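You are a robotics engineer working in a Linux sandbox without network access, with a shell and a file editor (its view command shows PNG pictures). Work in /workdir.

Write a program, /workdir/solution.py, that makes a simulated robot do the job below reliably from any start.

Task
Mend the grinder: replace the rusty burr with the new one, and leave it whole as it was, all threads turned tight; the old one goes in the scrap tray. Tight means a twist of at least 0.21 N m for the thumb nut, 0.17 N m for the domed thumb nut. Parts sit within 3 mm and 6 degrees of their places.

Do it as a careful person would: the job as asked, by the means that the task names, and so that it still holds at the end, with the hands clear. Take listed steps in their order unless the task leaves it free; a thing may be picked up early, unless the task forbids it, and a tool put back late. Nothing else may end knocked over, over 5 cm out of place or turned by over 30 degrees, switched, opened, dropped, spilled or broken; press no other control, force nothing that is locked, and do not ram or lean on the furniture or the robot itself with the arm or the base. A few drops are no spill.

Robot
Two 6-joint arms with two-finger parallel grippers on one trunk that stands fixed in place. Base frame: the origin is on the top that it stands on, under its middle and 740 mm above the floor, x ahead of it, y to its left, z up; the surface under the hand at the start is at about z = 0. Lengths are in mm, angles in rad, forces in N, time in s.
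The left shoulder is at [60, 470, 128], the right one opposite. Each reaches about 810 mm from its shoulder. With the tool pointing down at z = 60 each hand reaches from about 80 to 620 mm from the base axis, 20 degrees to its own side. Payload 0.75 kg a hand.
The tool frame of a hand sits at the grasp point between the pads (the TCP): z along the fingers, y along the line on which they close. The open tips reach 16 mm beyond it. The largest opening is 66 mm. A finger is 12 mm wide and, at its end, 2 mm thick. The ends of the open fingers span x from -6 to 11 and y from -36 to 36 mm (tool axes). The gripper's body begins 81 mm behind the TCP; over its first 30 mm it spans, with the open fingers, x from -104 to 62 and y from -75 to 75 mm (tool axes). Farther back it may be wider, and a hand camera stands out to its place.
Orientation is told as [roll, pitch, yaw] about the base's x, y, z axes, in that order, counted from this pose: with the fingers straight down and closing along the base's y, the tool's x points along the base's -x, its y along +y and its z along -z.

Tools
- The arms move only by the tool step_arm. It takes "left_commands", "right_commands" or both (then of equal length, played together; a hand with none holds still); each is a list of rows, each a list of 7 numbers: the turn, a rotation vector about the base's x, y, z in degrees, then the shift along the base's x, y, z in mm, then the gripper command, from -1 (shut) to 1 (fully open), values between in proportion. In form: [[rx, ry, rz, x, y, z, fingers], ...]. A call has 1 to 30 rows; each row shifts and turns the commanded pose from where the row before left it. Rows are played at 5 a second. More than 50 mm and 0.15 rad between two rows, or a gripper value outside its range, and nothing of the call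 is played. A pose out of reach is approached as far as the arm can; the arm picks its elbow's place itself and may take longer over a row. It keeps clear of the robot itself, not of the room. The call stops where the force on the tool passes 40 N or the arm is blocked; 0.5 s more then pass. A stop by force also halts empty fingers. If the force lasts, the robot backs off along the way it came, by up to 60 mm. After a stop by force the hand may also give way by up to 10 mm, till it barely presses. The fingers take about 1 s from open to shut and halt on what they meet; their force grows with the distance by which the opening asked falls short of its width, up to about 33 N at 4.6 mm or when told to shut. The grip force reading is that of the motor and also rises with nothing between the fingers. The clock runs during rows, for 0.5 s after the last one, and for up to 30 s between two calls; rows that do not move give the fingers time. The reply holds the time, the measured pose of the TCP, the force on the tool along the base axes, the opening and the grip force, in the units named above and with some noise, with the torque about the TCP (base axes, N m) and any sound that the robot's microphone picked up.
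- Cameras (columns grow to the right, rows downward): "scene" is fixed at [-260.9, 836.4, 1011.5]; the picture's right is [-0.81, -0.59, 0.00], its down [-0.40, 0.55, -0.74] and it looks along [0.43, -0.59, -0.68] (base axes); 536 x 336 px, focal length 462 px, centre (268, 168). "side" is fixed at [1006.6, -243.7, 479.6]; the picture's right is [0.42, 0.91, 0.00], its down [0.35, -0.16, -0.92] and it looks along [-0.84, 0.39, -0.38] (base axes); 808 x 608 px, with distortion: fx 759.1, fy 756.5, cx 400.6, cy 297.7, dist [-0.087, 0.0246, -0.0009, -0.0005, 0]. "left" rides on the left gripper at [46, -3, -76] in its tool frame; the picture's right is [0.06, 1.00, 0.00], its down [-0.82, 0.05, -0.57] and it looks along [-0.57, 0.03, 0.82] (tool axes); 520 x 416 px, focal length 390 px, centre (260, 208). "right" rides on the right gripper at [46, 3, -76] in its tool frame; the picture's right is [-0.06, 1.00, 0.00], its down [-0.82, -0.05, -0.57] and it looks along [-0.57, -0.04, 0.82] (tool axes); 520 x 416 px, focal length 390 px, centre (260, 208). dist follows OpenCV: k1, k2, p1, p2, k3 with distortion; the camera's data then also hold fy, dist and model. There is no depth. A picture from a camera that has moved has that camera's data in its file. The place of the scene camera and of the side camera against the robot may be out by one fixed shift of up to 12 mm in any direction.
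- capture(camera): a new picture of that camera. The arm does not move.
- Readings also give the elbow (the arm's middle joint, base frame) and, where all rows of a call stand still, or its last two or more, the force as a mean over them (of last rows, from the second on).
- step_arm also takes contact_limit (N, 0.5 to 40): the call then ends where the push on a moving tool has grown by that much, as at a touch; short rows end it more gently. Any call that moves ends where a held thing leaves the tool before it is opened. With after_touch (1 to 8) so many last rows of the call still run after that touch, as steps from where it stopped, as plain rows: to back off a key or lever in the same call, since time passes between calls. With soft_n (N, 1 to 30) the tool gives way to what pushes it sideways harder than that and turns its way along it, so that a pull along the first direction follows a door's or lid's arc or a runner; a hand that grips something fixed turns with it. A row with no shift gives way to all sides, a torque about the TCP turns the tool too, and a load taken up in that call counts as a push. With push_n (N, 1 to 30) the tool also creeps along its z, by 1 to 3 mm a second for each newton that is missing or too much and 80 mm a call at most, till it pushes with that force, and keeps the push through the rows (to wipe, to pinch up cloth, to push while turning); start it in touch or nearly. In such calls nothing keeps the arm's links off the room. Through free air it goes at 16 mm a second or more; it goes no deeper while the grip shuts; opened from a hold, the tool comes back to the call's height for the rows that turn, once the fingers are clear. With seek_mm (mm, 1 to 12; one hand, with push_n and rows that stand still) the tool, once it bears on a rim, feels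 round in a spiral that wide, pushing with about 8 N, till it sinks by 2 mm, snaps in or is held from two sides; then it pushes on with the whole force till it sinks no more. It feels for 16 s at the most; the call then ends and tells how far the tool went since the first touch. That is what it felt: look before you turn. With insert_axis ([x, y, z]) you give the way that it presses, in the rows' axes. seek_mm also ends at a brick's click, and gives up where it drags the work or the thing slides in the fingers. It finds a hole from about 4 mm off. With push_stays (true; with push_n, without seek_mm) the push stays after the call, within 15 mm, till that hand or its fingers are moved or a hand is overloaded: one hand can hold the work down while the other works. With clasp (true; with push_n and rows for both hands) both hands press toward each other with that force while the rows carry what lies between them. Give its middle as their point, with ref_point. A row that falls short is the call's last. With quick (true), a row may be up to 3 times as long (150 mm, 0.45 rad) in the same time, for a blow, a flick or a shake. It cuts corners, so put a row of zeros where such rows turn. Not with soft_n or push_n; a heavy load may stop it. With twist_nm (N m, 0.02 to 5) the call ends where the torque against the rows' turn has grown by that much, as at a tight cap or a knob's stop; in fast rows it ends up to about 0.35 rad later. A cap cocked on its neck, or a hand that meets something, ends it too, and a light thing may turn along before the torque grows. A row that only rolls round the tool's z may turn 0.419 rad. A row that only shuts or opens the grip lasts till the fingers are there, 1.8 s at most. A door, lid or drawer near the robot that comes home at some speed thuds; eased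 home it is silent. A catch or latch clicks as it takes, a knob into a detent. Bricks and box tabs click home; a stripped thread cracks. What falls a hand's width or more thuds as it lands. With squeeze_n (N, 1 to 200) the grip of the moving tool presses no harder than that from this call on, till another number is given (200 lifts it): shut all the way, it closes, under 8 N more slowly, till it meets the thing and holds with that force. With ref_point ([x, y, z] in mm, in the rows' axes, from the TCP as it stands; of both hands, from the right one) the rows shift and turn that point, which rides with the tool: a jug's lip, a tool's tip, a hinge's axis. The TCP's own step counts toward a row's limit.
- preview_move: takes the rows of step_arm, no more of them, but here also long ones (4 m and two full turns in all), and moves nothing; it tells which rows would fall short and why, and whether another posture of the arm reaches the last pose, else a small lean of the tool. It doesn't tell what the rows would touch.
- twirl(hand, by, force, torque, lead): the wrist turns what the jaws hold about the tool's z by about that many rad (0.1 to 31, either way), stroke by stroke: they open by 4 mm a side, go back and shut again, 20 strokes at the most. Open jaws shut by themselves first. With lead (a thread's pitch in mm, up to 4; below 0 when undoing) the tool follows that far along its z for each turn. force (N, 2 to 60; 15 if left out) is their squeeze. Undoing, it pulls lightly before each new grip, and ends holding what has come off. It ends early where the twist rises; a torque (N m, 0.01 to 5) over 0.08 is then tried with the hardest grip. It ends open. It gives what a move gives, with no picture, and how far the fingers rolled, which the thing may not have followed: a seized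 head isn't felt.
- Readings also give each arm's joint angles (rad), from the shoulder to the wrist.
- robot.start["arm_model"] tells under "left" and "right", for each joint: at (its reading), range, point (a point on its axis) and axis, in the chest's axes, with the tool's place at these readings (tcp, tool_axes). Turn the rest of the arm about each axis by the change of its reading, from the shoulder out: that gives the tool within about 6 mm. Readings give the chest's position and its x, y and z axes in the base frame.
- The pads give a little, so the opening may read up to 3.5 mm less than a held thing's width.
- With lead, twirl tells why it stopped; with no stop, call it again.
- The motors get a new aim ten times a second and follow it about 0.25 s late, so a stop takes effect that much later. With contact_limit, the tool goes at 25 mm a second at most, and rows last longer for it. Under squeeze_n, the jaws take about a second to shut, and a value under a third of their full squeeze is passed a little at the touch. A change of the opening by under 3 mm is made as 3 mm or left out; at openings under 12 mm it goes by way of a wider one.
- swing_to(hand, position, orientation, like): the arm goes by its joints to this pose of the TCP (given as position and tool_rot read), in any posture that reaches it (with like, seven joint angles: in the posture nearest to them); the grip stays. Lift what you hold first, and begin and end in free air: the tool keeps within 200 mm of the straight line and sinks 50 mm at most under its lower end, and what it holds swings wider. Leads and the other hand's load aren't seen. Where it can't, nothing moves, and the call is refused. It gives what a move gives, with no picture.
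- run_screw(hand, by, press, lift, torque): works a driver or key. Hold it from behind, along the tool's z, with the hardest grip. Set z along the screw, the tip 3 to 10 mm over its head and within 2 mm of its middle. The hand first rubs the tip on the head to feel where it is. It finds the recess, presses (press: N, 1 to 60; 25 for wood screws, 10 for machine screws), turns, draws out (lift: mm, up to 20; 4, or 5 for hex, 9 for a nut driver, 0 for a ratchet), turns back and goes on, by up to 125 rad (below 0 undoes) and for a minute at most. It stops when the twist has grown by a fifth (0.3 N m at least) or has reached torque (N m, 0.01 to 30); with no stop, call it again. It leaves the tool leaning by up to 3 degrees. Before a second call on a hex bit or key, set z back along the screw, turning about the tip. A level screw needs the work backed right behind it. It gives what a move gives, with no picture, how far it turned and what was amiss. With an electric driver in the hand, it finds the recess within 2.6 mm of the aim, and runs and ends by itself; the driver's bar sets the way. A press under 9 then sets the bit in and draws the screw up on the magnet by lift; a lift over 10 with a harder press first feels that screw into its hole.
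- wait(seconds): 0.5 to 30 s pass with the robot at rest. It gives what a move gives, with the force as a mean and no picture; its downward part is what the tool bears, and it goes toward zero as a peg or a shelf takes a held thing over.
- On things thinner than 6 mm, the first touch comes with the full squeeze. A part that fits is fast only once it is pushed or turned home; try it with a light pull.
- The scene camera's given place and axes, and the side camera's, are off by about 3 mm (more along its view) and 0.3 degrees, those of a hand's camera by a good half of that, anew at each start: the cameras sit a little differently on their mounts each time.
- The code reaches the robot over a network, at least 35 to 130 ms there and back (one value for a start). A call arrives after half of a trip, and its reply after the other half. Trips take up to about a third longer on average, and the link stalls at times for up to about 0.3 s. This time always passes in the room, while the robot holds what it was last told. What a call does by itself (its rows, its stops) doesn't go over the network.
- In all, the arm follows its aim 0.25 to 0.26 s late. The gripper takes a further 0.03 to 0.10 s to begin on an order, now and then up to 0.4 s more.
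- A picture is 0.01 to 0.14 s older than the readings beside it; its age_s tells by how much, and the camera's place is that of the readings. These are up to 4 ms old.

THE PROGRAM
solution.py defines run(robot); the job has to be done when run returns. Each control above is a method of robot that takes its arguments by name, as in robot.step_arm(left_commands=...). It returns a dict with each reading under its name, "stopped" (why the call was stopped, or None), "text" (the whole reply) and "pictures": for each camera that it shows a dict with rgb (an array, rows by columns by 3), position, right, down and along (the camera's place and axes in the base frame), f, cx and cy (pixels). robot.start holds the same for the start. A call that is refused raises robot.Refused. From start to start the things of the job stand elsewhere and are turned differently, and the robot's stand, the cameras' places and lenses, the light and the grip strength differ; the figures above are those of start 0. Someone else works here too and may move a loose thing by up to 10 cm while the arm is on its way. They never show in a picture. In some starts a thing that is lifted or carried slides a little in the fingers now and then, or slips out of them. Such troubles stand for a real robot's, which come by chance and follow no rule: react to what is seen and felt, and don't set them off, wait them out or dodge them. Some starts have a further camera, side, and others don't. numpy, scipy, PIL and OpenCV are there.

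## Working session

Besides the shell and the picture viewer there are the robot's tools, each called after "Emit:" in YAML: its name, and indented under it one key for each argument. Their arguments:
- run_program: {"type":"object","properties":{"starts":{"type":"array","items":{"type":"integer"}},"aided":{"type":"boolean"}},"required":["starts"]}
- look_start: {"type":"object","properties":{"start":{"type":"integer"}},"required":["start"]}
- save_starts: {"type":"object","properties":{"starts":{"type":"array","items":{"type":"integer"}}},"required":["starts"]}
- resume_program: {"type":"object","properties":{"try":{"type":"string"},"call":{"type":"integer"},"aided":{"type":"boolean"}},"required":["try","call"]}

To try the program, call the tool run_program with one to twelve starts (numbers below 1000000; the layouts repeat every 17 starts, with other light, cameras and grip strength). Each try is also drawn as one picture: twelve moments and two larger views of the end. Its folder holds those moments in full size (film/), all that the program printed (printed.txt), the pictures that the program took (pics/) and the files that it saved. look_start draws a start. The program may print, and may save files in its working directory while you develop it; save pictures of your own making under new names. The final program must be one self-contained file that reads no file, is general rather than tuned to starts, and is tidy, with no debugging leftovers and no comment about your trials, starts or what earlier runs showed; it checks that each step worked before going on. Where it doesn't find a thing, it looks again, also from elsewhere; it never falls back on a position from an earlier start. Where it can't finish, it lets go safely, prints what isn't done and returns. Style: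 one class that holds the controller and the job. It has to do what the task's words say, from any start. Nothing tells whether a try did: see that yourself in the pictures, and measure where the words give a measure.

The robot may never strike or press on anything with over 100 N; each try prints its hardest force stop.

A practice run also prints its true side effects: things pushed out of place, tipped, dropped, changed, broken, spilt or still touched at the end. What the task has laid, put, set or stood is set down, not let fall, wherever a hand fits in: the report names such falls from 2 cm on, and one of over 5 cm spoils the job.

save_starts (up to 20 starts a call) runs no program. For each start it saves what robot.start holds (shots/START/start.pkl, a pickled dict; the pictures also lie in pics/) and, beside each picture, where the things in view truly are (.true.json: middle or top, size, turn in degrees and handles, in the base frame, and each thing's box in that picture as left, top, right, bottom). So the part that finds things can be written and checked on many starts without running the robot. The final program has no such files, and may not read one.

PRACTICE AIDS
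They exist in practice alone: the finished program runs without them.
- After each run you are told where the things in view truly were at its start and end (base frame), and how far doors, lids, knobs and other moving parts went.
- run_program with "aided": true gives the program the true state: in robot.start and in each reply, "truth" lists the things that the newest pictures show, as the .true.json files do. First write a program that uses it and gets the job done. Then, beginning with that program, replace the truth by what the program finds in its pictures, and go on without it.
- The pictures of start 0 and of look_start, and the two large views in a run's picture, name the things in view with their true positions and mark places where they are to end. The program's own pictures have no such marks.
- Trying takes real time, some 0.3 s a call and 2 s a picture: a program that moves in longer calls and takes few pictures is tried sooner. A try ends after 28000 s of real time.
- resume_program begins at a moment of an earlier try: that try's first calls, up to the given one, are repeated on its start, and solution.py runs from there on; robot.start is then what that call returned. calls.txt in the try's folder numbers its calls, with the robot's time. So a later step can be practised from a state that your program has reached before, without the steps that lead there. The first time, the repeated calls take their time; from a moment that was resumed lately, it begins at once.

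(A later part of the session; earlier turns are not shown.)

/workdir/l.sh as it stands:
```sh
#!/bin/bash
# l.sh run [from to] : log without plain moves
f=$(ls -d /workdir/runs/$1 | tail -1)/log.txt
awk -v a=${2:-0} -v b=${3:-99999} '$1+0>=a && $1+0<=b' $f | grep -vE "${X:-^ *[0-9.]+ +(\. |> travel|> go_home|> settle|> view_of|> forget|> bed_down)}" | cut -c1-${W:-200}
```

Emit:
resume_program:
  try: "027_start61"
  call: 233
  aided: true

```text
start 61: the program ran to its end; ended at 638 s after 60 calls; force stops 0; side effects: none; picture: runs/028_start61/film.png
truly, at the start (base frame, mm): spice grinder body middle [322.0, -34.0, 92.0], turned -88.0 degrees; new burr middle [163.0, 209.0, 25.0], turned -18.0 degrees; grinding ring middle [322.0, -34.0, 100.0], turned -88.0 degrees; grinder hopper middle [322.0, -34.0, 130.0], turned -88.0 degrees; grinder crank middle [287.0, -35.0, 172.0], turned -88.0 degrees; thumb nut middle [320.0, 30.0, 122.0], turned -88.0 degrees; thumb nut middle [324.0, -98.0, 122.0], turned -88.0 degrees; domed thumb nut middle [322.0, -34.0, 176.0], turned -88.0 degrees; rusty burr middle [322.0, -34.0, 103.0], turned -88.0 degrees; sumac scrap top [324.0, -264.0, 16.0], turned -88.0 degrees; scrap tray middle [324.0, -264.0, 22.0], turned -88.0 degrees; red t-shirt middle [360.0, 508.0, 38.0], its own corners (two of the hem, then the upper outer ends) [[361.0, 434.0, 1.0], [347.0, 507.0, 1.0], [454.0, 561.0, 1.0], [276.0, 458.0, 1.0]], the middle of its top edge [370.0, 587.0, 7.0], 19% lying open; grey work board middle [316.0, -14.0, 10.0], turned -88.0 degrees; leaflet middle [605.0, -5.0, 133.0], turned -90.0 degrees
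truly, at the end (base frame, mm): spice grinder body middle [323.0, -35.0, 92.0], turned -89.0 degrees; new burr middle [163.0, 208.0, 25.0], turned -18.0 degrees; grinding ring middle [323.0, -35.0, 100.0], turned -89.0 degrees; grinder hopper middle [323.0, -35.0, 130.0], turned -89.0 degrees; grinder crank middle [204.0, -3.0, 30.0], turned 0.0 degrees; thumb nut middle [322.0, 29.0, 122.0], turned -89.0 degrees; domed thumb nut middle [210.0, -109.0, 23.0], turned -168.0 degrees; sumac scrap top [324.0, -264.0, 16.0], turned -88.0 degrees; red t-shirt middle [360.0, 508.0, 38.0], its own corners (two of the hem, then the upper outer ends) [[361.0, 434.0, 1.0], [347.0, 507.0, 1.0], [454.0, 561.0, 1.0], [276.0, 458.0, 1.0]], the middle of its top edge [370.0, 587.0, 7.0], 19% lying open; scrap tray middle [324.0, -264.0, 22.0], turned -88.0 degrees
The grinder is mended.
END steps 6 clock 638 calls 1060 pics 90 wall 175 cpu 19
```

```bash
cd /workdir && ./l.sh 028_start61 | grep -vE "match |follow|fix_aim" | sed -E 's/arm\[[^]]*\]\[[^]]*\] //; s/inn\[[^]]*\] //' | cut -c1-190 | head -70
```

```text
 504.6 ==== step 3 call 1003 wall 2 cpu 1: take off the second nut
 504.6 > bring(second nut, _)
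 504.6  target tilt 0/0 rough 0
 504.6  plan second nut 0.2s: none
 504.6  target tilt 0/0 rough 0
 504.6  plan second nut 0.2s: none
 504.6  target tilt 15/0 rough 0
 504.6  plan second nut 0.2s: none
 504.6  target tilt 30/0 rough 0
 504.6  plan second nut 0.2s: none
 504.6  target tilt 0/94 rough 0
 504.6  plan second nut 0.2s: none
 504.6  target tilt 0/94 rough 1
 504.6  plan second nut 1.0s: right yaw 99 lean 20
 504.6  > take(right, second nut, [-15.7 1.6 7.7])
 504.6   > approach(right, second nut, _, 20)
 513.4    #73 r board:61/0.50 body:251/0.61 new_burr:18/0.76 ring:51/0.71 hopper:97/0.48 second_nut:91/0.75 domed_nut:23/0.55  ERR body[1.3 1.7 0.0] y0.0; second nut[2.
 516.4    #74 r body:298/0.51 new_burr:11/0.46 ring:58/0.51 hopper:68/0.31 second_nut:136/0.73 domed_nut:13/0.49  ERR body[1.4 2.1 0.0] y0.1; second nut[1.9 -0.1 0.3] t
 520.4    #75 r body:179/0.33 ring:29/0.10 second_nut:152/0.79 domed_nut:3/0.43  ERR body[1.4 2.3 0.0] y0.0; second nut[1.8 -0.2 0.4] t92/90
 523.9     #76 r body:7/0.06 second_nut:169/0.90  ERR second nut[1.8 -0.6 0.7] t91/90
 529.8   > lift(right, second nut)
 532.9  > set_down(right, second nut, _)
 532.9    #77 r body:162/0.45 ring:21/0.30 second_nut:111/0.32 domed_nut:15/0.45  ERR body[1.4 2.7 0.0] y-0.1; second nut[2.5 -0.7 0.9] t91/86
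 539.1   #78 r board:126/0.19 peg:16/0.50 body:23/0.85 new_burr:44/0.68 second_nut:111/0.28 crank:83/0.66  ERR body[1.3 2.8 0.0] y-0.1; crank[1.0 3.5 -0.4] y-0.8 t0/0; 
 542.7   > sink(right, _, -16)
 547.5   < sink = False
 547.5   > let_go(right, second nut, None)
 555.2    > search(second nut, [254.0 -161.5 26.5])
 555.2     > examine(second nut, [254.0 -161.5 26.5], 0.66)
 559.5        #79 r board:30/0.86 tray:37/0.72 body:211/0.68 ring:20/0.43 hopper:19/0.35 domed_nut:17/0.58 second_nut:82/0.46  ERR body[2.1 3.2 0.0] y0.2
 565.2        #80 r board:100/0.96 body:80/0.86 crank:96/0.77 domed_nut:47/0.70 second_nut:99/0.50  ERR body[2.3 3.0 0.0] y0.2; crank[1.2 3.5 -0.3] y-0.4 t0/0
 574.0        #81 r board:87/0.80 tray:60/0.37 body:80/0.60 hopper:32/0.64 domed_nut:18/0.57 second_nut:95/0.92  ERR body[2.5 2.6 0.0] y0.1; second nut[0.5 2.0 -0.6] t90
 581.8     < examine = True
 581.8    < search = True
 581.8  target tilt 0/0 rough 0
 581.8  plan second nut 1.7s: right yaw 8 lean 55
 581.8  > take(right, second nut, [-7.2 0.0 23.9])
 581.8   > approach(right, second nut, _, 20)
 581.8     #82 r board:30/0.83 tray:38/0.73 body:211/0.72 ring:20/0.33 hopper:16/0.35 second_nut:98/0.89 domed_nut:16/0.55  ERR body[2.5 2.6 0.0] y0.0; second nut[0.9 1.8
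 589.3    #83 r board:88/0.62 tray:81/0.46 body:59/0.82 hopper:12/0.61 second_nut:53/0.83  ERR body[2.7 2.9 0.0] y0.2; second nut[0
 592.0    #84 r board:36/0.55 tray:56/0.23 body:63/0.84 hopper:17/0.71 second_nut:96/0.70 domed_nut:3/0.02  ERR body[2.7 3.1 0.0] y0.2; second nut[0.8 1.6 -2.3] t91/
 594.9    #85 r board:37/0.10 tray:8/0.00 body:46/0.59 hopper:20/0.75 second_nut:120/0.76 domed_nut:19/0.30  ERR body[2.9 3.2 0.0] y0.3; second nut[0.6 1.4 -2.2] t90
 597.6     #86 r board:10/0.00 body:30/0.24 hopper:22/0.69 second_nut:107/0.74 domed_nut:29/0.32  ERR body[2.9 3.2 0.0] y0.3; second nut[0.5 1.4 -2.2] t90/90
 601.1   > lift(right, second nut)
 604.1 < bring = right
 604.1 > set_down(right, second nut, _)
 604.1   #87 r tray:41/0.22 body:41/0.69 hopper:2/0.33 second_nut:63/0.71 domed_nut:16/0.29  ERR body[3.0 3.1 0.0] y0.4; second nut[1.1 1.4 -1.6] t90/90
 614.8  #88 r board:41/0.91 tray:1/0.01 second_nut:63/0.93 domed_nut:23/0.84  ERR second nut[-0.5 2.4 -1.7] t0/1
 617.8  > sink(right, _, -16)
 622.7  < sink = False
 622.7  > let_go(right, second nut, None)
 627.2   #89 r board:40/0.91 second_nut:72/0.93 domed_nut:21/0.83  ERR second nut[-0.5 2.3 -0.6] t0/0
 630.0 #90 r board:48/0.92 tray:10/0.09 second_nut:60/0.93 domed_nut:34/0.82  ERR second nut[-0.5 2.1 -0.5] t0/0
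 630.0 ==== step 4 call 1058 wall 169 cpu 19: withdraw the left hand
 630.0 ==== step 5 call 1058 wall 169 cpu 19: withdraw the right hand
 637.8 END steps 6 clock 638 calls 1060 pics 90 wall 175 cpu 19
```

View /workdir/runs/028_start61/film.png

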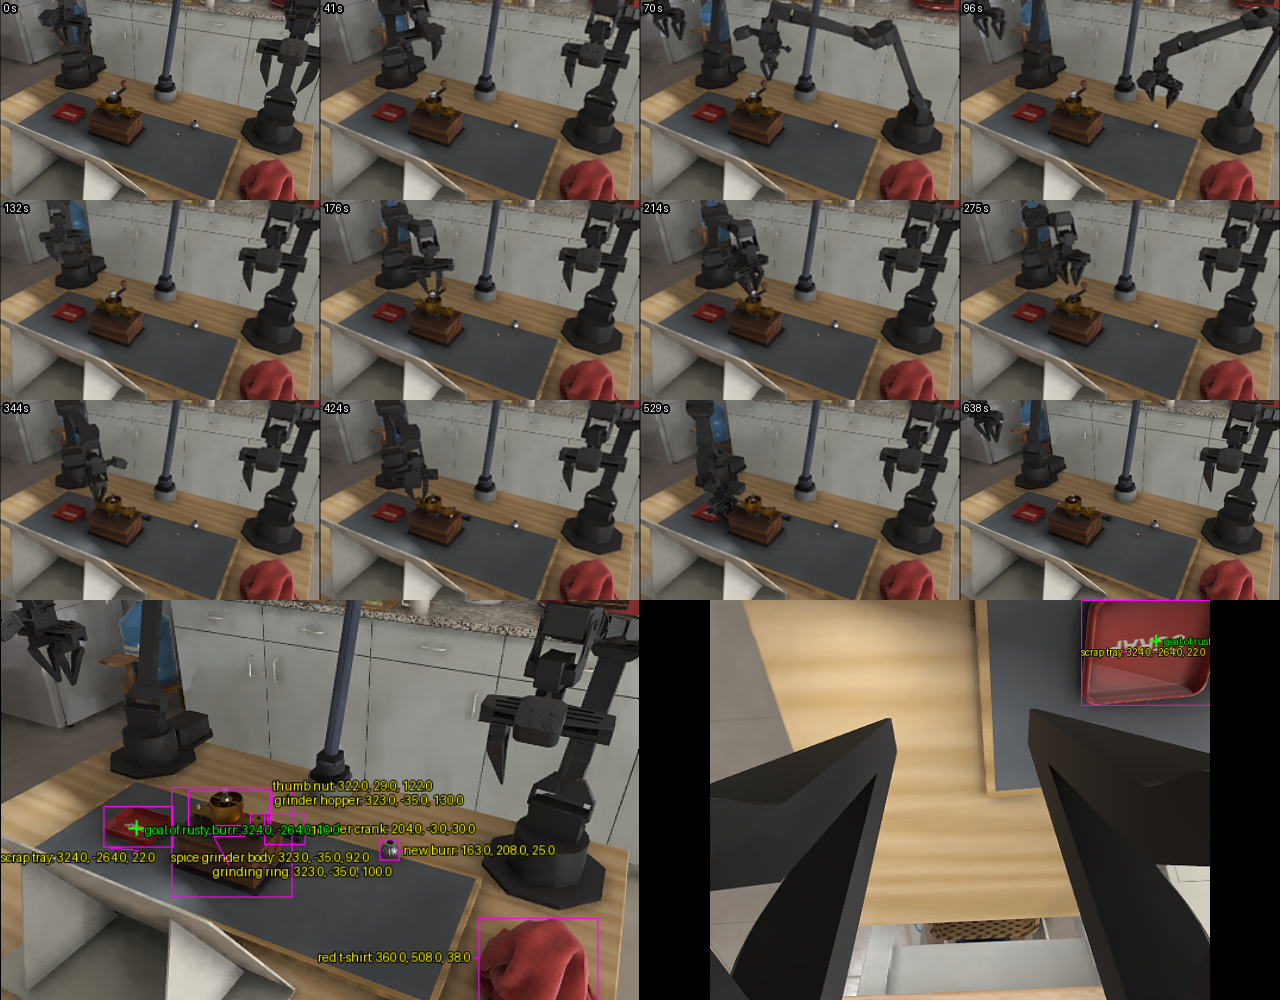

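```bash
cd /workdir && cp core.py solution.py && python3 -c "import solution" && python3 -m pyflakes solution.py 2>/dev/null; awk 'length>140' solution.py | wc -l; mkdir -p old/v11 && cp p*.py core.py old/v11/; python3 -c "print([s%17 for s in (102,105,109,110,118,129,222,301,412,555,7316,48213)])"
```

```text
1
[0, 3, 7, 8, 16, 10, 1, 12, 4, 11, 6, 1]
```

Emit:
run_program:
  starts: [102,105,109,110,118,129,222,301,412,555,7316,48213]

```text
start 102: the program ran to its end; ended at 1797 s after 903 calls; force stops 0; side effects: none; picture: runs/029_start102/film.png
truly, at the start (base frame, mm): spice grinder body middle [303.0, -10.0, 92.0], turned -91.0 degrees; new burr middle [251.0, 347.0, 25.0], turned -138.0 degrees; grinding ring middle [303.0, -10.0, 100.0], turned -91.0 degrees; grinder hopper middle [303.0, -10.0, 130.0], turned -91.0 degrees; grinder crank middle [268.0, -10.0, 172.0], turned -91.0 degrees; thumb nut middle [304.0, 54.0, 122.0], turned -91.0 degrees; thumb nut middle [302.0, -74.0, 122.0], turned -91.0 degrees; domed thumb nut middle [303.0, -10.0, 176.0], turned -89.0 degrees; rusty burr middle [303.0, -10.0, 103.0], turned -91.0 degrees; sumac scrap top [336.0, -187.0, 16.0], turned -89.0 degrees; scrap tray middle [336.0, -187.0, 22.0], turned -89.0 degrees; grey work board middle [331.0, 63.0, 10.0], turned -89.0 degrees; leaflet middle [605.0, 95.0, 133.0], turned -90.0 degrees
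truly, at the end (base frame, mm): spice grinder body middle [324.0, -17.0, 92.0], turned -89.0 degrees; new burr middle [324.0, -17.0, 103.0], turned -166.0 degrees; grinding ring middle [324.0, -16.0, 100.0], turned -89.0 degrees; grinder hopper middle [324.0, -18.0, 130.0], turned -90.0 degrees; grinder crank middle [289.0, -16.0, 172.0], turned -92.0 degrees; thumb nut middle [323.0, 47.0, 122.0], turned -14.0 degrees; thumb nut middle [325.0, -81.0, 122.0], turned -26.0 degrees; domed thumb nut middle [324.0, -17.0, 176.0], turned -49.0 degrees; rusty burr middle [337.0, -184.0, 29.0], turned -103.0 degrees; sumac scrap top [335.0, -188.0, 16.0], turned -89.0 degrees; red t-shirt middle [361.0, 608.0, 38.0], its own corners (two of the hem, then the upper outer ends) [[361.0, 534.0, 1.0], [347.0, 607.0, 1.0], [454.0, 661.0, 1.0], [276.0, 558.0, 1.0]], the middle of its top edge [370.0, 687.0, 7.0], 19% lying open; scrap tray middle [335.0, -188.0, 22.0], turned -89.0 degrees
Setback (put on the domed nut): the body isn't where it was
The grinder is mended.

start 105: the program ran to its end; ended at 2049 s after 1096 calls; force stops 0; side effects: none; picture: runs/029_start105/film.png
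truly, at the start (base frame, mm): spice grinder body middle [366.0, 74.0, 92.0], turned -75.0 degrees; new burr middle [275.0, 225.0, 25.0], turned -144.0 degrees; grinding ring middle [366.0, 74.0, 100.0], turned -75.0 degrees; grinder hopper middle [366.0, 74.0, 130.0], turned -75.0 degrees; grinder crank middle [332.0, 65.0, 172.0], turned -75.0 degrees; thumb nut middle [349.0, 136.0, 122.0], turned -75.0 degrees; thumb nut middle [383.0, 12.0, 122.0], turned -75.0 degrees; domed thumb nut middle [366.0, 74.0, 176.0], turned -75.0 degrees; rusty burr middle [366.0, 74.0, 103.0], turned -75.0 degrees; sumac scrap top [314.0, -201.0, 16.0], turned -91.0 degrees; scrap tray middle [314.0, -201.0, 22.0], turned -91.0 degrees; grey work board middle [317.0, 49.0, 10.0], turned -91.0 degrees; leaflet middle [607.0, 90.0, 133.0], turned -90.0 degrees
truly, at the end (base frame, mm): spice grinder body middle [356.0, 73.0, 92.0], turned -78.0 degrees; new burr middle [355.0, 73.0, 103.0], turned -131.0 degrees; grinding ring middle [355.0, 73.0, 100.0], turned -62.0 degrees; grinder hopper middle [355.0, 73.0, 130.0], turned -78.0 degrees; grinder crank middle [322.0, 66.0, 172.0], turned -79.0 degrees; thumb nut middle [343.0, 136.0, 122.0], turned -21.0 degrees; thumb nut middle [369.0, 10.0, 122.0], turned 67.0 degrees; domed thumb nut middle [356.0, 73.0, 176.0], turned -23.0 degrees; rusty burr middle [317.0, -200.0, 29.0], turned -93.0 degrees; sumac scrap top [314.0, -201.0, 16.0], turned -91.0 degrees; red t-shirt middle [360.0, 608.0, 38.0], its own corners (two of the hem, then the upper outer ends) [[361.0, 534.0, 1.0], [347.0, 607.0, 1.0], [454.0, 661.0, 1.0], [276.0, 558.0, 1.0]], the middle of its top edge [370.0, 687.0, 7.0], 19% lying open; scrap tray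 middle [314.0, -201.0, 22.0], turned -91.0 degrees
The grinder is mended.

start 109: the program ran to its end; ended at 1678 s after 882 calls; force stops 0; side effects: none; picture: runs/029_start109/film.png
truly, at the start (base frame, mm): spice grinder body middle [354.0, 105.0, 92.0], turned -80.0 degrees; new burr middle [213.0, 138.0, 25.0], turned -26.0 degrees; grinding ring middle [354.0, 105.0, 100.0], turned -80.0 degrees; grinder hopper middle [354.0, 105.0, 130.0], turned -80.0 degrees; grinder crank middle [320.0, 99.0, 172.0], turned -80.0 degrees; thumb nut middle [344.0, 168.0, 122.0], turned -80.0 degrees; thumb nut middle [365.0, 42.0, 122.0], turned -80.0 degrees; domed thumb nut middle [354.0, 105.0, 176.0], turned -80.0 degrees; rusty burr middle [354.0, 105.0, 103.0], turned -80.0 degrees; sumac scrap top [312.0, -249.0, 16.0], turned -90.0 degrees; grey work board middle [312.0, 1.0, 10.0], turned -90.0 degrees; scrap tray middle [312.0, -249.0, 22.0], turned -90.0 degrees; leaflet middle [583.0, 32.0, 133.0], turned -90.0 degrees; red t-shirt middle [361.0, 508.0, 38.0], its own corners (two of the hem, then the upper outer ends) [[361.0, 434.0, 1.0], [347.0, 507.0, 1.0], [454.0, 561.0, 1.0], [276.0, 458.0, 1.0]], the middle of its top edge [370.0, 587.0, 7.0], 19% lying open
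truly, at the end (base frame, mm): spice grinder body middle [351.0, 109.0, 92.0], turned -80.0 degrees; new burr middle [351.0, 109.0, 103.0], turned 106.0 degrees; grinding ring middle [351.0, 109.0, 100.0], turned -124.0 degrees; grinder hopper middle [351.0, 109.0, 130.0], turned -80.0 degrees; grinder crank middle [316.0, 105.0, 172.0], turned -84.0 degrees; thumb nut middle [340.0, 172.0, 122.0], turned 3.0 degrees; thumb nut middle [362.0, 46.0, 122.0], turned -56.0 degrees; domed thumb nut middle [351.0, 109.0, 176.0], turned -33.0 degrees; rusty burr middle [314.0, -247.0, 29.0], turned -120.0 degrees; sumac scrap top [312.0, -248.0, 16.0], turned -90.0 degrees; red t-shirt middle [361.0, 508.0, 38.0], its own corners (two of the hem, then the upper outer ends) [[361.0, 434.0, 1.0], [347.0, 507.0, 1.0], [454.0, 561.0, 1.0], [276.0, 458.0, 1.0]], the middle of its top edge [370.0, 587.0, 7.0], 19% lying open; scrap tray middle [312.0, -248.0, 22.0], turned -90.0 degrees
Setback (put on the new burr): the new burr isn't where it was
The grinder is mended.

start 110: the program ran to its end; ended at 1659 s after 838 calls; force stops 0; side effects: none; picture: runs/029_start110/film.png
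truly, at the start (base frame, mm): spice grinder body middle [316.0, 49.0, 92.0], turned -86.0 degrees; new burr middle [232.0, 182.0, 25.0], turned -4.0 degrees; grinding ring middle [316.0, 49.0, 100.0], turned -86.0 degrees; grinder hopper middle [316.0, 49.0, 130.0], turned -86.0 degrees; grinder crank middle [280.0, 47.0, 172.0], turned -85.0 degrees; thumb nut middle [311.0, 113.0, 122.0], turned -86.0 degrees; thumb nut middle [321.0, -15.0, 122.0], turned -86.0 degrees; domed thumb nut middle [316.0, 49.0, 176.0], turned -85.0 degrees; rusty burr middle [316.0, 49.0, 103.0], turned -86.0 degrees; sumac scrap top [328.0, -167.0, 16.0], turned -91.0 degrees; scrap tray middle [328.0, -167.0, 22.0], turned -91.0 degrees; grey work board middle [331.0, 83.0, 10.0], turned -91.0 degrees; leaflet middle [605.0, 95.0, 133.0], turned -90.0 degrees
truly, at the end (base frame, mm): spice grinder body middle [315.0, 51.0, 92.0], turned -84.0 degrees; new burr middle [315.0, 51.0, 103.0], turned 18.0 degrees; grinding ring middle [315.0, 51.0, 100.0], turned -54.0 degrees; grinder hopper middle [315.0, 51.0, 130.0], turned -84.0 degrees; grinder crank middle [393.0, 189.0, 30.0], turned -121.0 degrees; thumb nut middle [309.0, 115.0, 122.0], turned -22.0 degrees; thumb nut middle [239.0, -54.0, 21.0], turned 126.0 degrees; domed thumb nut middle [441.0, 111.0, 23.0], turned 147.0 degrees; sumac scrap top [328.0, -167.0, 16.0], turned -91.0 degrees; red t-shirt middle [361.0, 608.0, 38.0], its own corners (two of the hem, then the upper outer ends) [[361.0, 534.0, 1.0], [347.0, 607.0, 1.0], [454.0, 661.0, 1.0], [276.0, 558.0, 1.0]], the middle of its top edge [370.0, 687.0, 7.0], 19% lying open; scrap tray middle [328.0, -167.0, 22.0], turned -91.0 degrees
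Setback (put on the first nut): the first nut isn't where it was
Setback (put on the second nut): stopped in row 7 (right hand): the held thing left the tool; the commanded pose is now the measured one
Setback (put on the second nut): the fingers can't get at the second nut
Setback (put on the second nut): right hand out of reach, approached as far as the arm can
Setback (put on the second nut): right hand out of reach, approached as far as the arm can
Setback (put on the second nut): right hand out of reach, approached as far as the arm can
Setback (put on the second nut): right hand out of reach, approached as far as the arm can
Setback (withdraw the right hand): right hand out of reach, approached as far as the arm can
Setback (withdraw the right hand): right hand out of reach, approached as far as the arm can
Setback (withdraw the right hand): right hand out of reach, approached as far as the arm can
Setback (withdraw the right hand): right hand out of reach, approached as far as the arm can
Setback (withdraw the right hand): right hand out of reach, approached as far as the arm can
Setback (withdraw the right hand): right hand out of reach, approached as far as the arm can
Not done: put on the second nut; put on the crank; put on the domed nut; square up the crank; check the work

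start 118: the program ran to its end; ended at 1891 s after 950 calls; force stops 0; side effects: none; picture: runs/029_start118/film.png
truly, at the start (base frame, mm): spice grinder body middle [313.0, 27.0, 92.0], turned -95.0 degrees; new burr middle [278.0, 325.0, 25.0], turned 19.0 degrees; grinding ring middle [313.0, 27.0, 100.0], turned -95.0 degrees; grinder hopper middle [313.0, 27.0, 130.0], turned -95.0 degrees; grinder crank middle [278.0, 29.0, 172.0], turned -95.0 degrees; thumb nut middle [318.0, 90.0, 122.0], turned -95.0 degrees; thumb nut middle [307.0, -37.0, 122.0], turned -95.0 degrees; domed thumb nut middle [313.0, 27.0, 176.0], turned -93.0 degrees; rusty burr middle [313.0, 27.0, 103.0], turned -95.0 degrees; sumac scrap top [326.0, -171.0, 16.0], turned -89.0 degrees; scrap tray middle [326.0, -171.0, 22.0], turned -89.0 degrees; grey work board middle [323.0, 79.0, 10.0], turned -89.0 degrees; leaflet middle [605.0, 95.0, 133.0], turned -90.0 degrees
truly, at the end (base frame, mm): spice grinder body middle [306.0, 26.0, 92.0], turned -98.0 degrees; new burr middle [305.0, 27.0, 103.0], turned -49.0 degrees; grinding ring middle [305.0, 27.0, 100.0], turned -22.0 degrees; grinder hopper middle [306.0, 26.0, 130.0], turned -98.0 degrees; grinder crank middle [271.0, 31.0, 172.0], turned -98.0 degrees; thumb nut middle [314.0, 90.0, 122.0], turned -64.0 degrees; thumb nut middle [297.0, -37.0, 122.0], turned -46.0 degrees; domed thumb nut middle [306.0, 26.0, 176.0], turned -43.0 degrees; rusty burr middle [329.0, -168.0, 29.0], turned -105.0 degrees; sumac scrap top [326.0, -170.0, 16.0], turned -89.0 degrees; red t-shirt middle [361.0, 608.0, 38.0], its own corners (two of the hem, then the upper outer ends) [[361.0, 534.0, 1.0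], [347.0, 607.0, 1.0], [454.0, 661.0, 1.0], [276.0, 558.0, 1.0]], the middle of its top edge [370.0, 687.0, 7.0], 19% lying open; scrap tray middle [326.0, -170.0, 22.0], turned -89.0 degrees
The grinder is mended.

start 129: the program ran to its end; ended at 2430 s after 1098 calls; force stops 0; side effects: none; picture: runs/029_start129/film.png
truly, at the start (base frame, mm): spice grinder body middle [322.0, -34.0, 92.0], turned -88.0 degrees; new burr middle [163.0, 208.0, 25.0], turned -18.0 degrees; grinding ring middle [322.0, -34.0, 100.0], turned -88.0 degrees; grinder hopper middle [322.0, -34.0, 130.0], turned -88.0 degrees; grinder crank middle [287.0, -35.0, 172.0], turned -88.0 degrees; thumb nut middle [320.0, 30.0, 122.0], turned -88.0 degrees; thumb nut middle [324.0, -98.0, 122.0], turned -88.0 degrees; domed thumb nut middle [322.0, -34.0, 176.0], turned -88.0 degrees; rusty burr middle [322.0, -34.0, 103.0], turned -88.0 degrees; sumac scrap top [324.0, -264.0, 16.0], turned -88.0 degrees; red t-shirt middle [361.0, 508.0, 38.0], its own corners (two of the hem, then the upper outer ends) [[361.0, 434.0, 1.0], [347.0, 507.0, 1.0], [454.0, 561.0, 1.0], [276.0, 458.0, 1.0]], the middle of its top edge [370.0, 587.0, 7.0], 19% lying open; scrap tray middle [324.0, -264.0, 22.0], turned -88.0 degrees; grey work board middle [316.0, -14.0, 10.0], turned -88.0 degrees; leaflet middle [605.0, -5.0, 133.0], turned -90.0 degrees
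truly, at the end (base frame, mm): spice grinder body middle [315.0, -37.0, 92.0], turned -88.0 degrees; new burr middle [315.0, -37.0, 103.0], turned -17.0 degrees; grinding ring middle [315.0, -36.0, 100.0], turned -87.0 degrees; grinder hopper middle [315.0, -38.0, 130.0], turned -88.0 degrees; grinder crank middle [280.0, -37.0, 172.0], turned -92.0 degrees; thumb nut middle [313.0, 27.0, 122.0], turned 94.0 degrees; thumb nut middle [318.0, -101.0, 122.0], turned -136.0 degrees; domed thumb nut middle [315.0, -37.0, 176.0], turned -32.0 degrees; rusty burr middle [328.0, -264.0, 29.0], turned -118.0 degrees; sumac scrap top [324.0, -264.0, 16.0], turned -88.0 degrees; red t-shirt middle [361.0, 508.0, 38.0], its own corners (two of the hem, then the upper outer ends) [[361.0, 434.0, 1.0], [347.0, 507.0, 1.0], [454.0, 561.0, 1.0], [276.0, 458.0, 1.0]], the middle of its top edge [370.0, 587.0, 7.0], 19% lying open; scrap tray middle [324.0, -264.0, 22.0], turned -88.0 degrees
Setback (take off the second nut): stopped in row 6 (right hand): the held thing left the tool; the commanded pose is now the measured one
Setback (take off the first nut): stopped in row 5 (left hand): the held thing left the tool; the commanded pose is now the measured one
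Setback (put on the hopper): the hopper isn't where it was
Setback (put on the second nut): stopped in row 6 (right hand): the held thing left the tool; the commanded pose is now the measured one
The grinder is mended.

start 222: the program ran to its end; ended at 2542 s after 1325 calls; force stops 1, the hardest at 40 N; side effects: none; picture: runs/029_start222/film.png
truly, at the start (base frame, mm): spice grinder body middle [397.0, 36.0, 92.0], turned -82.0 degrees; new burr middle [211.0, 161.0, 25.0], turned 47.0 degrees; grinding ring middle [397.0, 36.0, 100.0], turned -82.0 degrees; grinder hopper middle [397.0, 36.0, 130.0], turned -82.0 degrees; grinder crank middle [362.0, 31.0, 172.0], turned -82.0 degrees; thumb nut middle [389.0, 99.0, 122.0], turned -82.0 degrees; thumb nut middle [405.0, -28.0, 122.0], turned -82.0 degrees; domed thumb nut middle [397.0, 36.0, 176.0], turned -82.0 degrees; rusty burr middle [397.0, 36.0, 103.0], turned -82.0 degrees; sumac scrap top [335.0, -170.0, 16.0], turned -90.0 degrees; scrap tray middle [335.0, -170.0, 22.0], turned -90.0 degrees; grey work board middle [335.0, 80.0, 10.0], turned -90.0 degrees; leaflet middle [605.0, 95.0, 133.0], turned -90.0 degrees
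truly, at the end (base frame, mm): spice grinder body middle [392.0, 33.0, 92.0], turned -82.0 degrees; new burr middle [392.0, 33.0, 103.0], turned 44.0 degrees; grinding ring middle [393.0, 33.0, 100.0], turned -112.0 degrees; grinder hopper middle [393.0, 33.0, 130.0], turned -82.0 degrees; grinder crank middle [357.0, 28.0, 172.0], turned -83.0 degrees; thumb nut middle [383.0, 96.0, 122.0], turned 30.0 degrees; thumb nut middle [401.0, -30.0, 122.0], turned -125.0 degrees; domed thumb nut middle [392.0, 33.0, 176.0], turned -56.0 degrees; rusty burr middle [339.0, -168.0, 29.0], turned -88.0 degrees; sumac scrap top [335.0, -170.0, 16.0], turned -90.0 degrees; red t-shirt middle [360.0, 608.0, 38.0], its own corners (two of the hem, then the upper outer ends) [[361.0, 534.0, 1.0], [347.0, 607.0, 1.0], [454.0, 661.0, 1.0], [276.0, 558.0, 1.0]], the middle of its top edge [370.0, 687.0, 7.0], 19% lying open; scrap tray middle [335.0, -170.0, 22.0], turned -90.0 degrees
Setback (put on the domed nut): stopped in row 3 (left hand): the force on the tool passed its limit at 40 N (the readings are from after the stop); the commanded pose is now the measured one
The grinder is mended.

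start 301: the program ran to its end; ended at 1810 s after 950 calls; force stops 0; side effects: none; picture: runs/029_start301/film.png
truly, at the start (base frame, mm): spice grinder body middle [299.0, 48.0, 92.0], turned -108.0 degrees; new burr middle [228.0, 281.0, 25.0], turned 131.0 degrees; grinding ring middle [299.0, 48.0, 100.0], turned -108.0 degrees; grinder hopper middle [299.0, 48.0, 130.0], turned -108.0 degrees; grinder crank middle [265.0, 58.0, 172.0], turned -108.0 degrees; thumb nut middle [318.0, 109.0, 122.0], turned -108.0 degrees; thumb nut middle [279.0, -13.0, 122.0], turned -108.0 degrees; domed thumb nut middle [299.0, 48.0, 176.0], turned -107.0 degrees; rusty burr middle [299.0, 48.0, 103.0], turned -108.0 degrees; sumac scrap top [335.0, -170.0, 16.0], turned -90.0 degrees; scrap tray middle [335.0, -170.0, 22.0], turned -90.0 degrees; grey work board middle [335.0, 80.0, 10.0], turned -90.0 degrees; leaflet middle [605.0, 102.0, 133.0], turned -90.0 degrees
truly, at the end (base frame, mm): spice grinder body middle [296.0, 47.0, 92.0], turned -106.0 degrees; new burr middle [297.0, 47.0, 103.0], turned 113.0 degrees; grinding ring middle [297.0, 47.0, 100.0], turned -120.0 degrees; grinder hopper middle [296.0, 46.0, 130.0], turned -107.0 degrees; grinder crank middle [263.0, 57.0, 172.0], turned -107.0 degrees; thumb nut middle [314.0, 109.0, 122.0], turned 67.0 degrees; thumb nut middle [278.0, -14.0, 122.0], turned 18.0 degrees; domed thumb nut middle [296.0, 47.0, 176.0], turned -23.0 degrees; rusty burr middle [334.0, -169.0, 29.0], turned -119.0 degrees; sumac scrap top [335.0, -170.0, 16.0], turned -90.0 degrees; red t-shirt middle [361.0, 608.0, 38.0], its own corners (two of the hem, then the upper outer ends) [[361.0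, 534.0, 1.0], [347.0, 607.0, 1.0], [454.0, 661.0, 1.0], [276.0, 558.0, 1.0]], the middle of its top edge [370.0, 687.0, 7.0], 19% lying open; scrap tray middle [335.0, -170.0, 22.0], turned -90.0 degrees
The grinder is mended.

start 412: the program ran to its end; ended at 2413 s after 1208 calls; force stops 3, the hardest at 40 N; side effects: none; picture: runs/029_start412/film.png
truly, at the start (base frame, mm): spice grinder body middle [366.0, 54.0, 92.0], turned -76.0 degrees; new burr middle [250.0, 315.0, 25.0], turned 59.0 degrees; grinding ring middle [366.0, 54.0, 100.0], turned -76.0 degrees; grinder hopper middle [366.0, 54.0, 130.0], turned -76.0 degrees; grinder crank middle [331.0, 45.0, 172.0], turned -76.0 degrees; thumb nut middle [350.0, 116.0, 122.0], turned -76.0 degrees; thumb nut middle [381.0, -9.0, 122.0], turned -76.0 degrees; domed thumb nut middle [366.0, 54.0, 176.0], turned -76.0 degrees; rusty burr middle [366.0, 54.0, 103.0], turned -76.0 degrees; sumac scrap top [319.0, -177.0, 16.0], turned -91.0 degrees; scrap tray middle [319.0, -177.0, 22.0], turned -91.0 degrees; grey work board middle [322.0, 73.0, 10.0], turned -91.0 degrees; leaflet middle [605.0, 95.0, 133.0], turned -90.0 degrees
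truly, at the end (base frame, mm): spice grinder body middle [372.0, 63.0, 92.0], turned -70.0 degrees; new burr middle [372.0, 63.0, 103.0], turned 66.0 degrees; grinding ring middle [371.0, 64.0, 100.0], turned -97.0 degrees; grinder hopper middle [371.0, 63.0, 130.0], turned -70.0 degrees; grinder crank middle [339.0, 50.0, 172.0], turned -69.0 degrees; thumb nut middle [350.0, 123.0, 122.0], turned 43.0 degrees; thumb nut middle [394.0, 3.0, 122.0], turned -69.0 degrees; domed thumb nut middle [372.0, 63.0, 176.0], turned -37.0 degrees; rusty burr middle [320.0, -175.0, 29.0], turned -90.0 degrees; sumac scrap top [318.0, -177.0, 16.0], turned -91.0 degrees; red t-shirt middle [361.0, 608.0, 38.0], its own corners (two of the hem, then the upper outer ends) [[361.0, 534.0, 1.0], [347.0, 607.0, 1.0], [454.0, 661.0, 1.0], [276.0, 558.0, 1.0]], the middle of its top edge [370.0, 687.0, 7.0], 19% lying open; scrap tray middle [318.0, -177.0, 22.0], turned -91.0 degrees
Setback (take off the second nut): stopped in row 7 (right hand): the held thing left the tool; the commanded pose is now the measured one
Setback (take off the second nut): the second nut has been moved
Setback (put on the ring): the ring has shifted in the fingers
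Setback (put on the first nut): stopped in row 6 (left hand): the force on the tool passed its limit at 40 N (the readings are from after the stop); the commanded pose is now the measured one
Setback (put on the domed nut): stopped in row 4 (left hand): the force on the tool passed its limit at 40 N (the readings are from after the stop); the commanded pose is now the measured one
The grinder is mended.

start 555: the program ran to its end; ended at 1858 s after 981 calls; force stops 0; side effects: none; picture: runs/029_start555/film.png
truly, at the start (base frame, mm): spice grinder body middle [263.0, 46.0, 92.0], turned -94.0 degrees; new burr middle [182.0, 284.0, 25.0], turned -96.0 degrees; grinding ring middle [263.0, 46.0, 100.0], turned -94.0 degrees; grinder hopper middle [263.0, 46.0, 130.0], turned -94.0 degrees; grinder crank middle [228.0, 48.0, 172.0], turned -94.0 degrees; thumb nut middle [267.0, 110.0, 122.0], turned -94.0 degrees; thumb nut middle [259.0, -18.0, 122.0], turned -94.0 degrees; domed thumb nut middle [263.0, 46.0, 176.0], turned -93.0 degrees; rusty burr middle [263.0, 46.0, 103.0], turned -94.0 degrees; sumac scrap top [335.0, -170.0, 16.0], turned -90.0 degrees; scrap tray middle [335.0, -170.0, 22.0], turned -90.0 degrees; grey work board middle [335.0, 80.0, 10.0], turned -90.0 degrees; leaflet middle [605.0, 95.0, 133.0], turned -90.0 degrees
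truly, at the end (base frame, mm): spice grinder body middle [260.0, 46.0, 92.0], turned -93.0 degrees; new burr middle [260.0, 46.0, 103.0], turned -100.0 degrees; grinding ring middle [260.0, 46.0, 100.0], turned -103.0 degrees; grinder hopper middle [260.0, 46.0, 130.0], turned -94.0 degrees; grinder crank middle [225.0, 49.0, 172.0], turned -95.0 degrees; thumb nut middle [263.0, 110.0, 122.0], turned -16.0 degrees; thumb nut middle [256.0, -17.0, 122.0], turned 20.0 degrees; domed thumb nut middle [260.0, 46.0, 176.0], turned -47.0 degrees; rusty burr middle [337.0, -170.0, 29.0], turned -121.0 degrees; sumac scrap top [335.0, -170.0, 16.0], turned -90.0 degrees; red t-shirt middle [361.0, 608.0, 38.0], its own corners (two of the hem, then the upper outer ends) [[361.0, 534.0, 1.0], [347.0, 607.0, 1.0], [454.0, 661.0, 1.0], [276.0, 558.0, 1.0]], the middle of its top edge [370.0, 687.0, 7.0], 19% lying open; scrap tray middle [335.0, -170.0, 22.0], turned -90.0 degrees
Setback (put on the ring): the ring isn't where it was
The grinder is mended.

start 7316: the program ran to its end; ended at 1794 s after 966 calls; force stops 0; side effects: none; picture: runs/029_start7316/film.png
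truly, at the start (base frame, mm): spice grinder body middle [347.0, 145.0, 92.0], turned -139.0 degrees; new burr middle [180.0, 318.0, 25.0], turned -104.0 degrees; grinding ring middle [347.0, 145.0, 100.0], turned -139.0 degrees; grinder hopper middle [347.0, 145.0, 130.0], turned -139.0 degrees; grinder crank middle [324.0, 171.0, 172.0], turned -139.0 degrees; thumb nut middle [395.0, 187.0, 122.0], turned -139.0 degrees; thumb nut middle [298.0, 103.0, 122.0], turned -139.0 degrees; domed thumb nut middle [347.0, 145.0, 176.0], turned -139.0 degrees; rusty burr middle [347.0, 145.0, 103.0], turned -139.0 degrees; sumac scrap top [316.0, -154.0, 16.0], turned -91.0 degrees; grey work board middle [321.0, 95.0, 10.0], turned -91.0 degrees; leaflet middle [605.0, 95.0, 133.0], turned -90.0 degrees; scrap tray middle [316.0, -154.0, 22.0], turned -91.0 degrees
truly, at the end (base frame, mm): spice grinder body middle [339.0, 154.0, 92.0], turned -139.0 degrees; new burr middle [339.0, 154.0, 103.0], turned -62.0 degrees; grinding ring middle [339.0, 153.0, 100.0], turned -124.0 degrees; grinder hopper middle [338.0, 153.0, 130.0], turned -140.0 degrees; grinder crank middle [316.0, 180.0, 172.0], turned -140.0 degrees; thumb nut middle [387.0, 195.0, 122.0], turned -46.0 degrees; thumb nut middle [290.0, 112.0, 122.0], turned -106.0 degrees; domed thumb nut middle [339.0, 154.0, 176.0], turned 5.0 degrees; rusty burr middle [318.0, -152.0, 29.0], turned -169.0 degrees; sumac scrap top [316.0, -154.0, 16.0], turned -91.0 degrees; red t-shirt middle [360.0, 608.0, 38.0], its own corners (two of the hem, then the upper outer ends) [[361.0, 534.0, 1.0], [347.0, 607.0, 1.0], [454.0, 661.0, 1.0], [276.0, 558.0, 1.0]], the middle of its top edge [370.0, 687.0, 7.0], 19%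 lying open; scrap tray middle [316.0, -154.0, 22.0], turned -91.0 degrees; grey work board middle [321.0, 96.0, 10.0], turned -91.0 degrees
The grinder is mended.

start 48213: the program ran to its end; ended at 2053 s after 1117 calls; force stops 0; side effects: none; picture: runs/029_start48213/film.png
truly, at the start (base frame, mm): spice grinder body middle [397.0, 36.0, 92.0], turned -82.0 degrees; new burr middle [211.0, 161.0, 25.0], turned 47.0 degrees; grinding ring middle [397.0, 36.0, 100.0], turned -82.0 degrees; grinder hopper middle [397.0, 36.0, 130.0], turned -82.0 degrees; grinder crank middle [362.0, 31.0, 172.0], turned -82.0 degrees; thumb nut middle [389.0, 99.0, 122.0], turned -82.0 degrees; thumb nut middle [405.0, -28.0, 122.0], turned -82.0 degrees; domed thumb nut middle [397.0, 36.0, 176.0], turned -82.0 degrees; rusty burr middle [397.0, 36.0, 103.0], turned -82.0 degrees; sumac scrap top [335.0, -170.0, 16.0], turned -90.0 degrees; scrap tray middle [335.0, -170.0, 22.0], turned -90.0 degrees; grey work board middle [335.0, 80.0, 10.0], turned -90.0 degrees; leaflet middle [605.0, 95.0, 133.0], turned -90.0 degrees
truly, at the end (base frame, mm): spice grinder body middle [391.0, 38.0, 92.0], turned -82.0 degrees; new burr middle [390.0, 38.0, 103.0], turned 54.0 degrees; grinding ring middle [390.0, 37.0, 100.0], turned -52.0 degrees; grinder hopper middle [390.0, 39.0, 130.0], turned -82.0 degrees; grinder crank middle [356.0, 33.0, 172.0], turned -82.0 degrees; thumb nut middle [382.0, 102.0, 122.0], turned 57.0 degrees; thumb nut middle [400.0, -25.0, 122.0], turned -92.0 degrees; domed thumb nut middle [391.0, 38.0, 176.0], turned -14.0 degrees; rusty burr middle [338.0, -168.0, 29.0], turned -90.0 degrees; sumac scrap top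 [335.0, -170.0, 16.0], turned -90.0 degrees; red t-shirt middle [361.0, 608.0, 38.0], its own corners (two of the hem, then the upper outer ends) [[361.0, 534.0, 1.0], [347.0, 607.0, 1.0], [454.0, 661.0, 1.0], [276.0, 558.0, 1.0]], the middle of its top edge [370.0, 687.0, 7.0], 19% lying open; scrap tray middle [335.0, -170.0, 22.0], turned -90.0 degrees
The grinder is mended.
```

```bash
cd /workdir; ls runs/029_start110 runs/029_start110/film; tail -60 runs/029_start110/calls.txt | cut -c1-200 | awk '{printf "%s | ", $0} END {print ""}'; ls runs/029_start110/pics | tail -12
```

```text
runs/029_start110:
calls.txt
film
film.png
pics
printed.txt
solution.py

runs/029_start110/film:
00_0s.png
01_51s.png
02_112s.png
03_172s.png
04_275s.png
05_380s.png
06_586s.png
07_803s.png
08_991s.png
09_1167s.png
10_1445s.png
11_1659s.png
779 1578.1 s step_arm | 780 1581.1 s step_arm | 781 1581.2 s capture | 782 1588.2 s step_arm | 783 1590.0 s step_arm | 784 1590.1 s capture | 785 1593.8 s step_arm | 786 1596.2 s step_arm | 787 1598.5 s step_arm | 788 1601.0 s step_arm | 789 1601.8 s step_arm | 790 1602.7 s step_arm | 791 1605.3 s step_arm | 792 1605.4 s capture | 793 1609.3 s step_arm | 794 1609.4 s capture | 795 1612.0 s step_arm | 796 1612.7 s step_arm | 797 1615.3 s step_arm | 798 1618.5 s step_arm | 799 1620.6 s step_arm | 800 1621.4 s swing_to | 801 1622.2 s step_arm | 802 1623.3 s step_arm | 803 1624.4 s step_arm | 804 1625.2 s swing_to | 805 1626.0 s step_arm | 806 1627.2 s step_arm | 807 1628.4 s step_arm | 808 1629.2 s swing_to | 809 1630.0 s step_arm | 810 1631.2 s step_arm | 811 1632.4 s step_arm | 812 1633.2 s swing_to | 813 1634.2 s step_arm | 814 1635.4 s step_arm | 815 1638.8 s step_arm | 816 1639.6 s swing_to | 817 1640.4 s step_arm | 818 1641.2 s step_arm | 819 1642.4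 s step_arm | 820 1643.2 s swing_to | 821 1644.0 s step_arm | 822 1644.8 s step_arm | 823 1646.0 s step_arm | 824 1646.9 s swing_to | 825 1647.7 s step_arm | 826 1648.4 s step_arm | 827 1649.6 s step_arm | 828 1650.5 s swing_to | 829 1651.3 s step_arm | 830 1652.1 s step_arm | 831 1653.3 s step_arm | 832 1654.2 s swing_to | 833 1655.0 s step_arm | 834 1655.7 s step_arm | 835 1657.0 s step_arm | 836 1657.8 s swing_to | 837 1658.6 s step_arm | 838 1659.4 s step_arm | 
835_right.json
835_right.png
837_right.json
837_right.png
841_right.json
841_right.png
844_right.json
844_right.png
853_right.json
853_right.png
855_right.json
855_right.png
```

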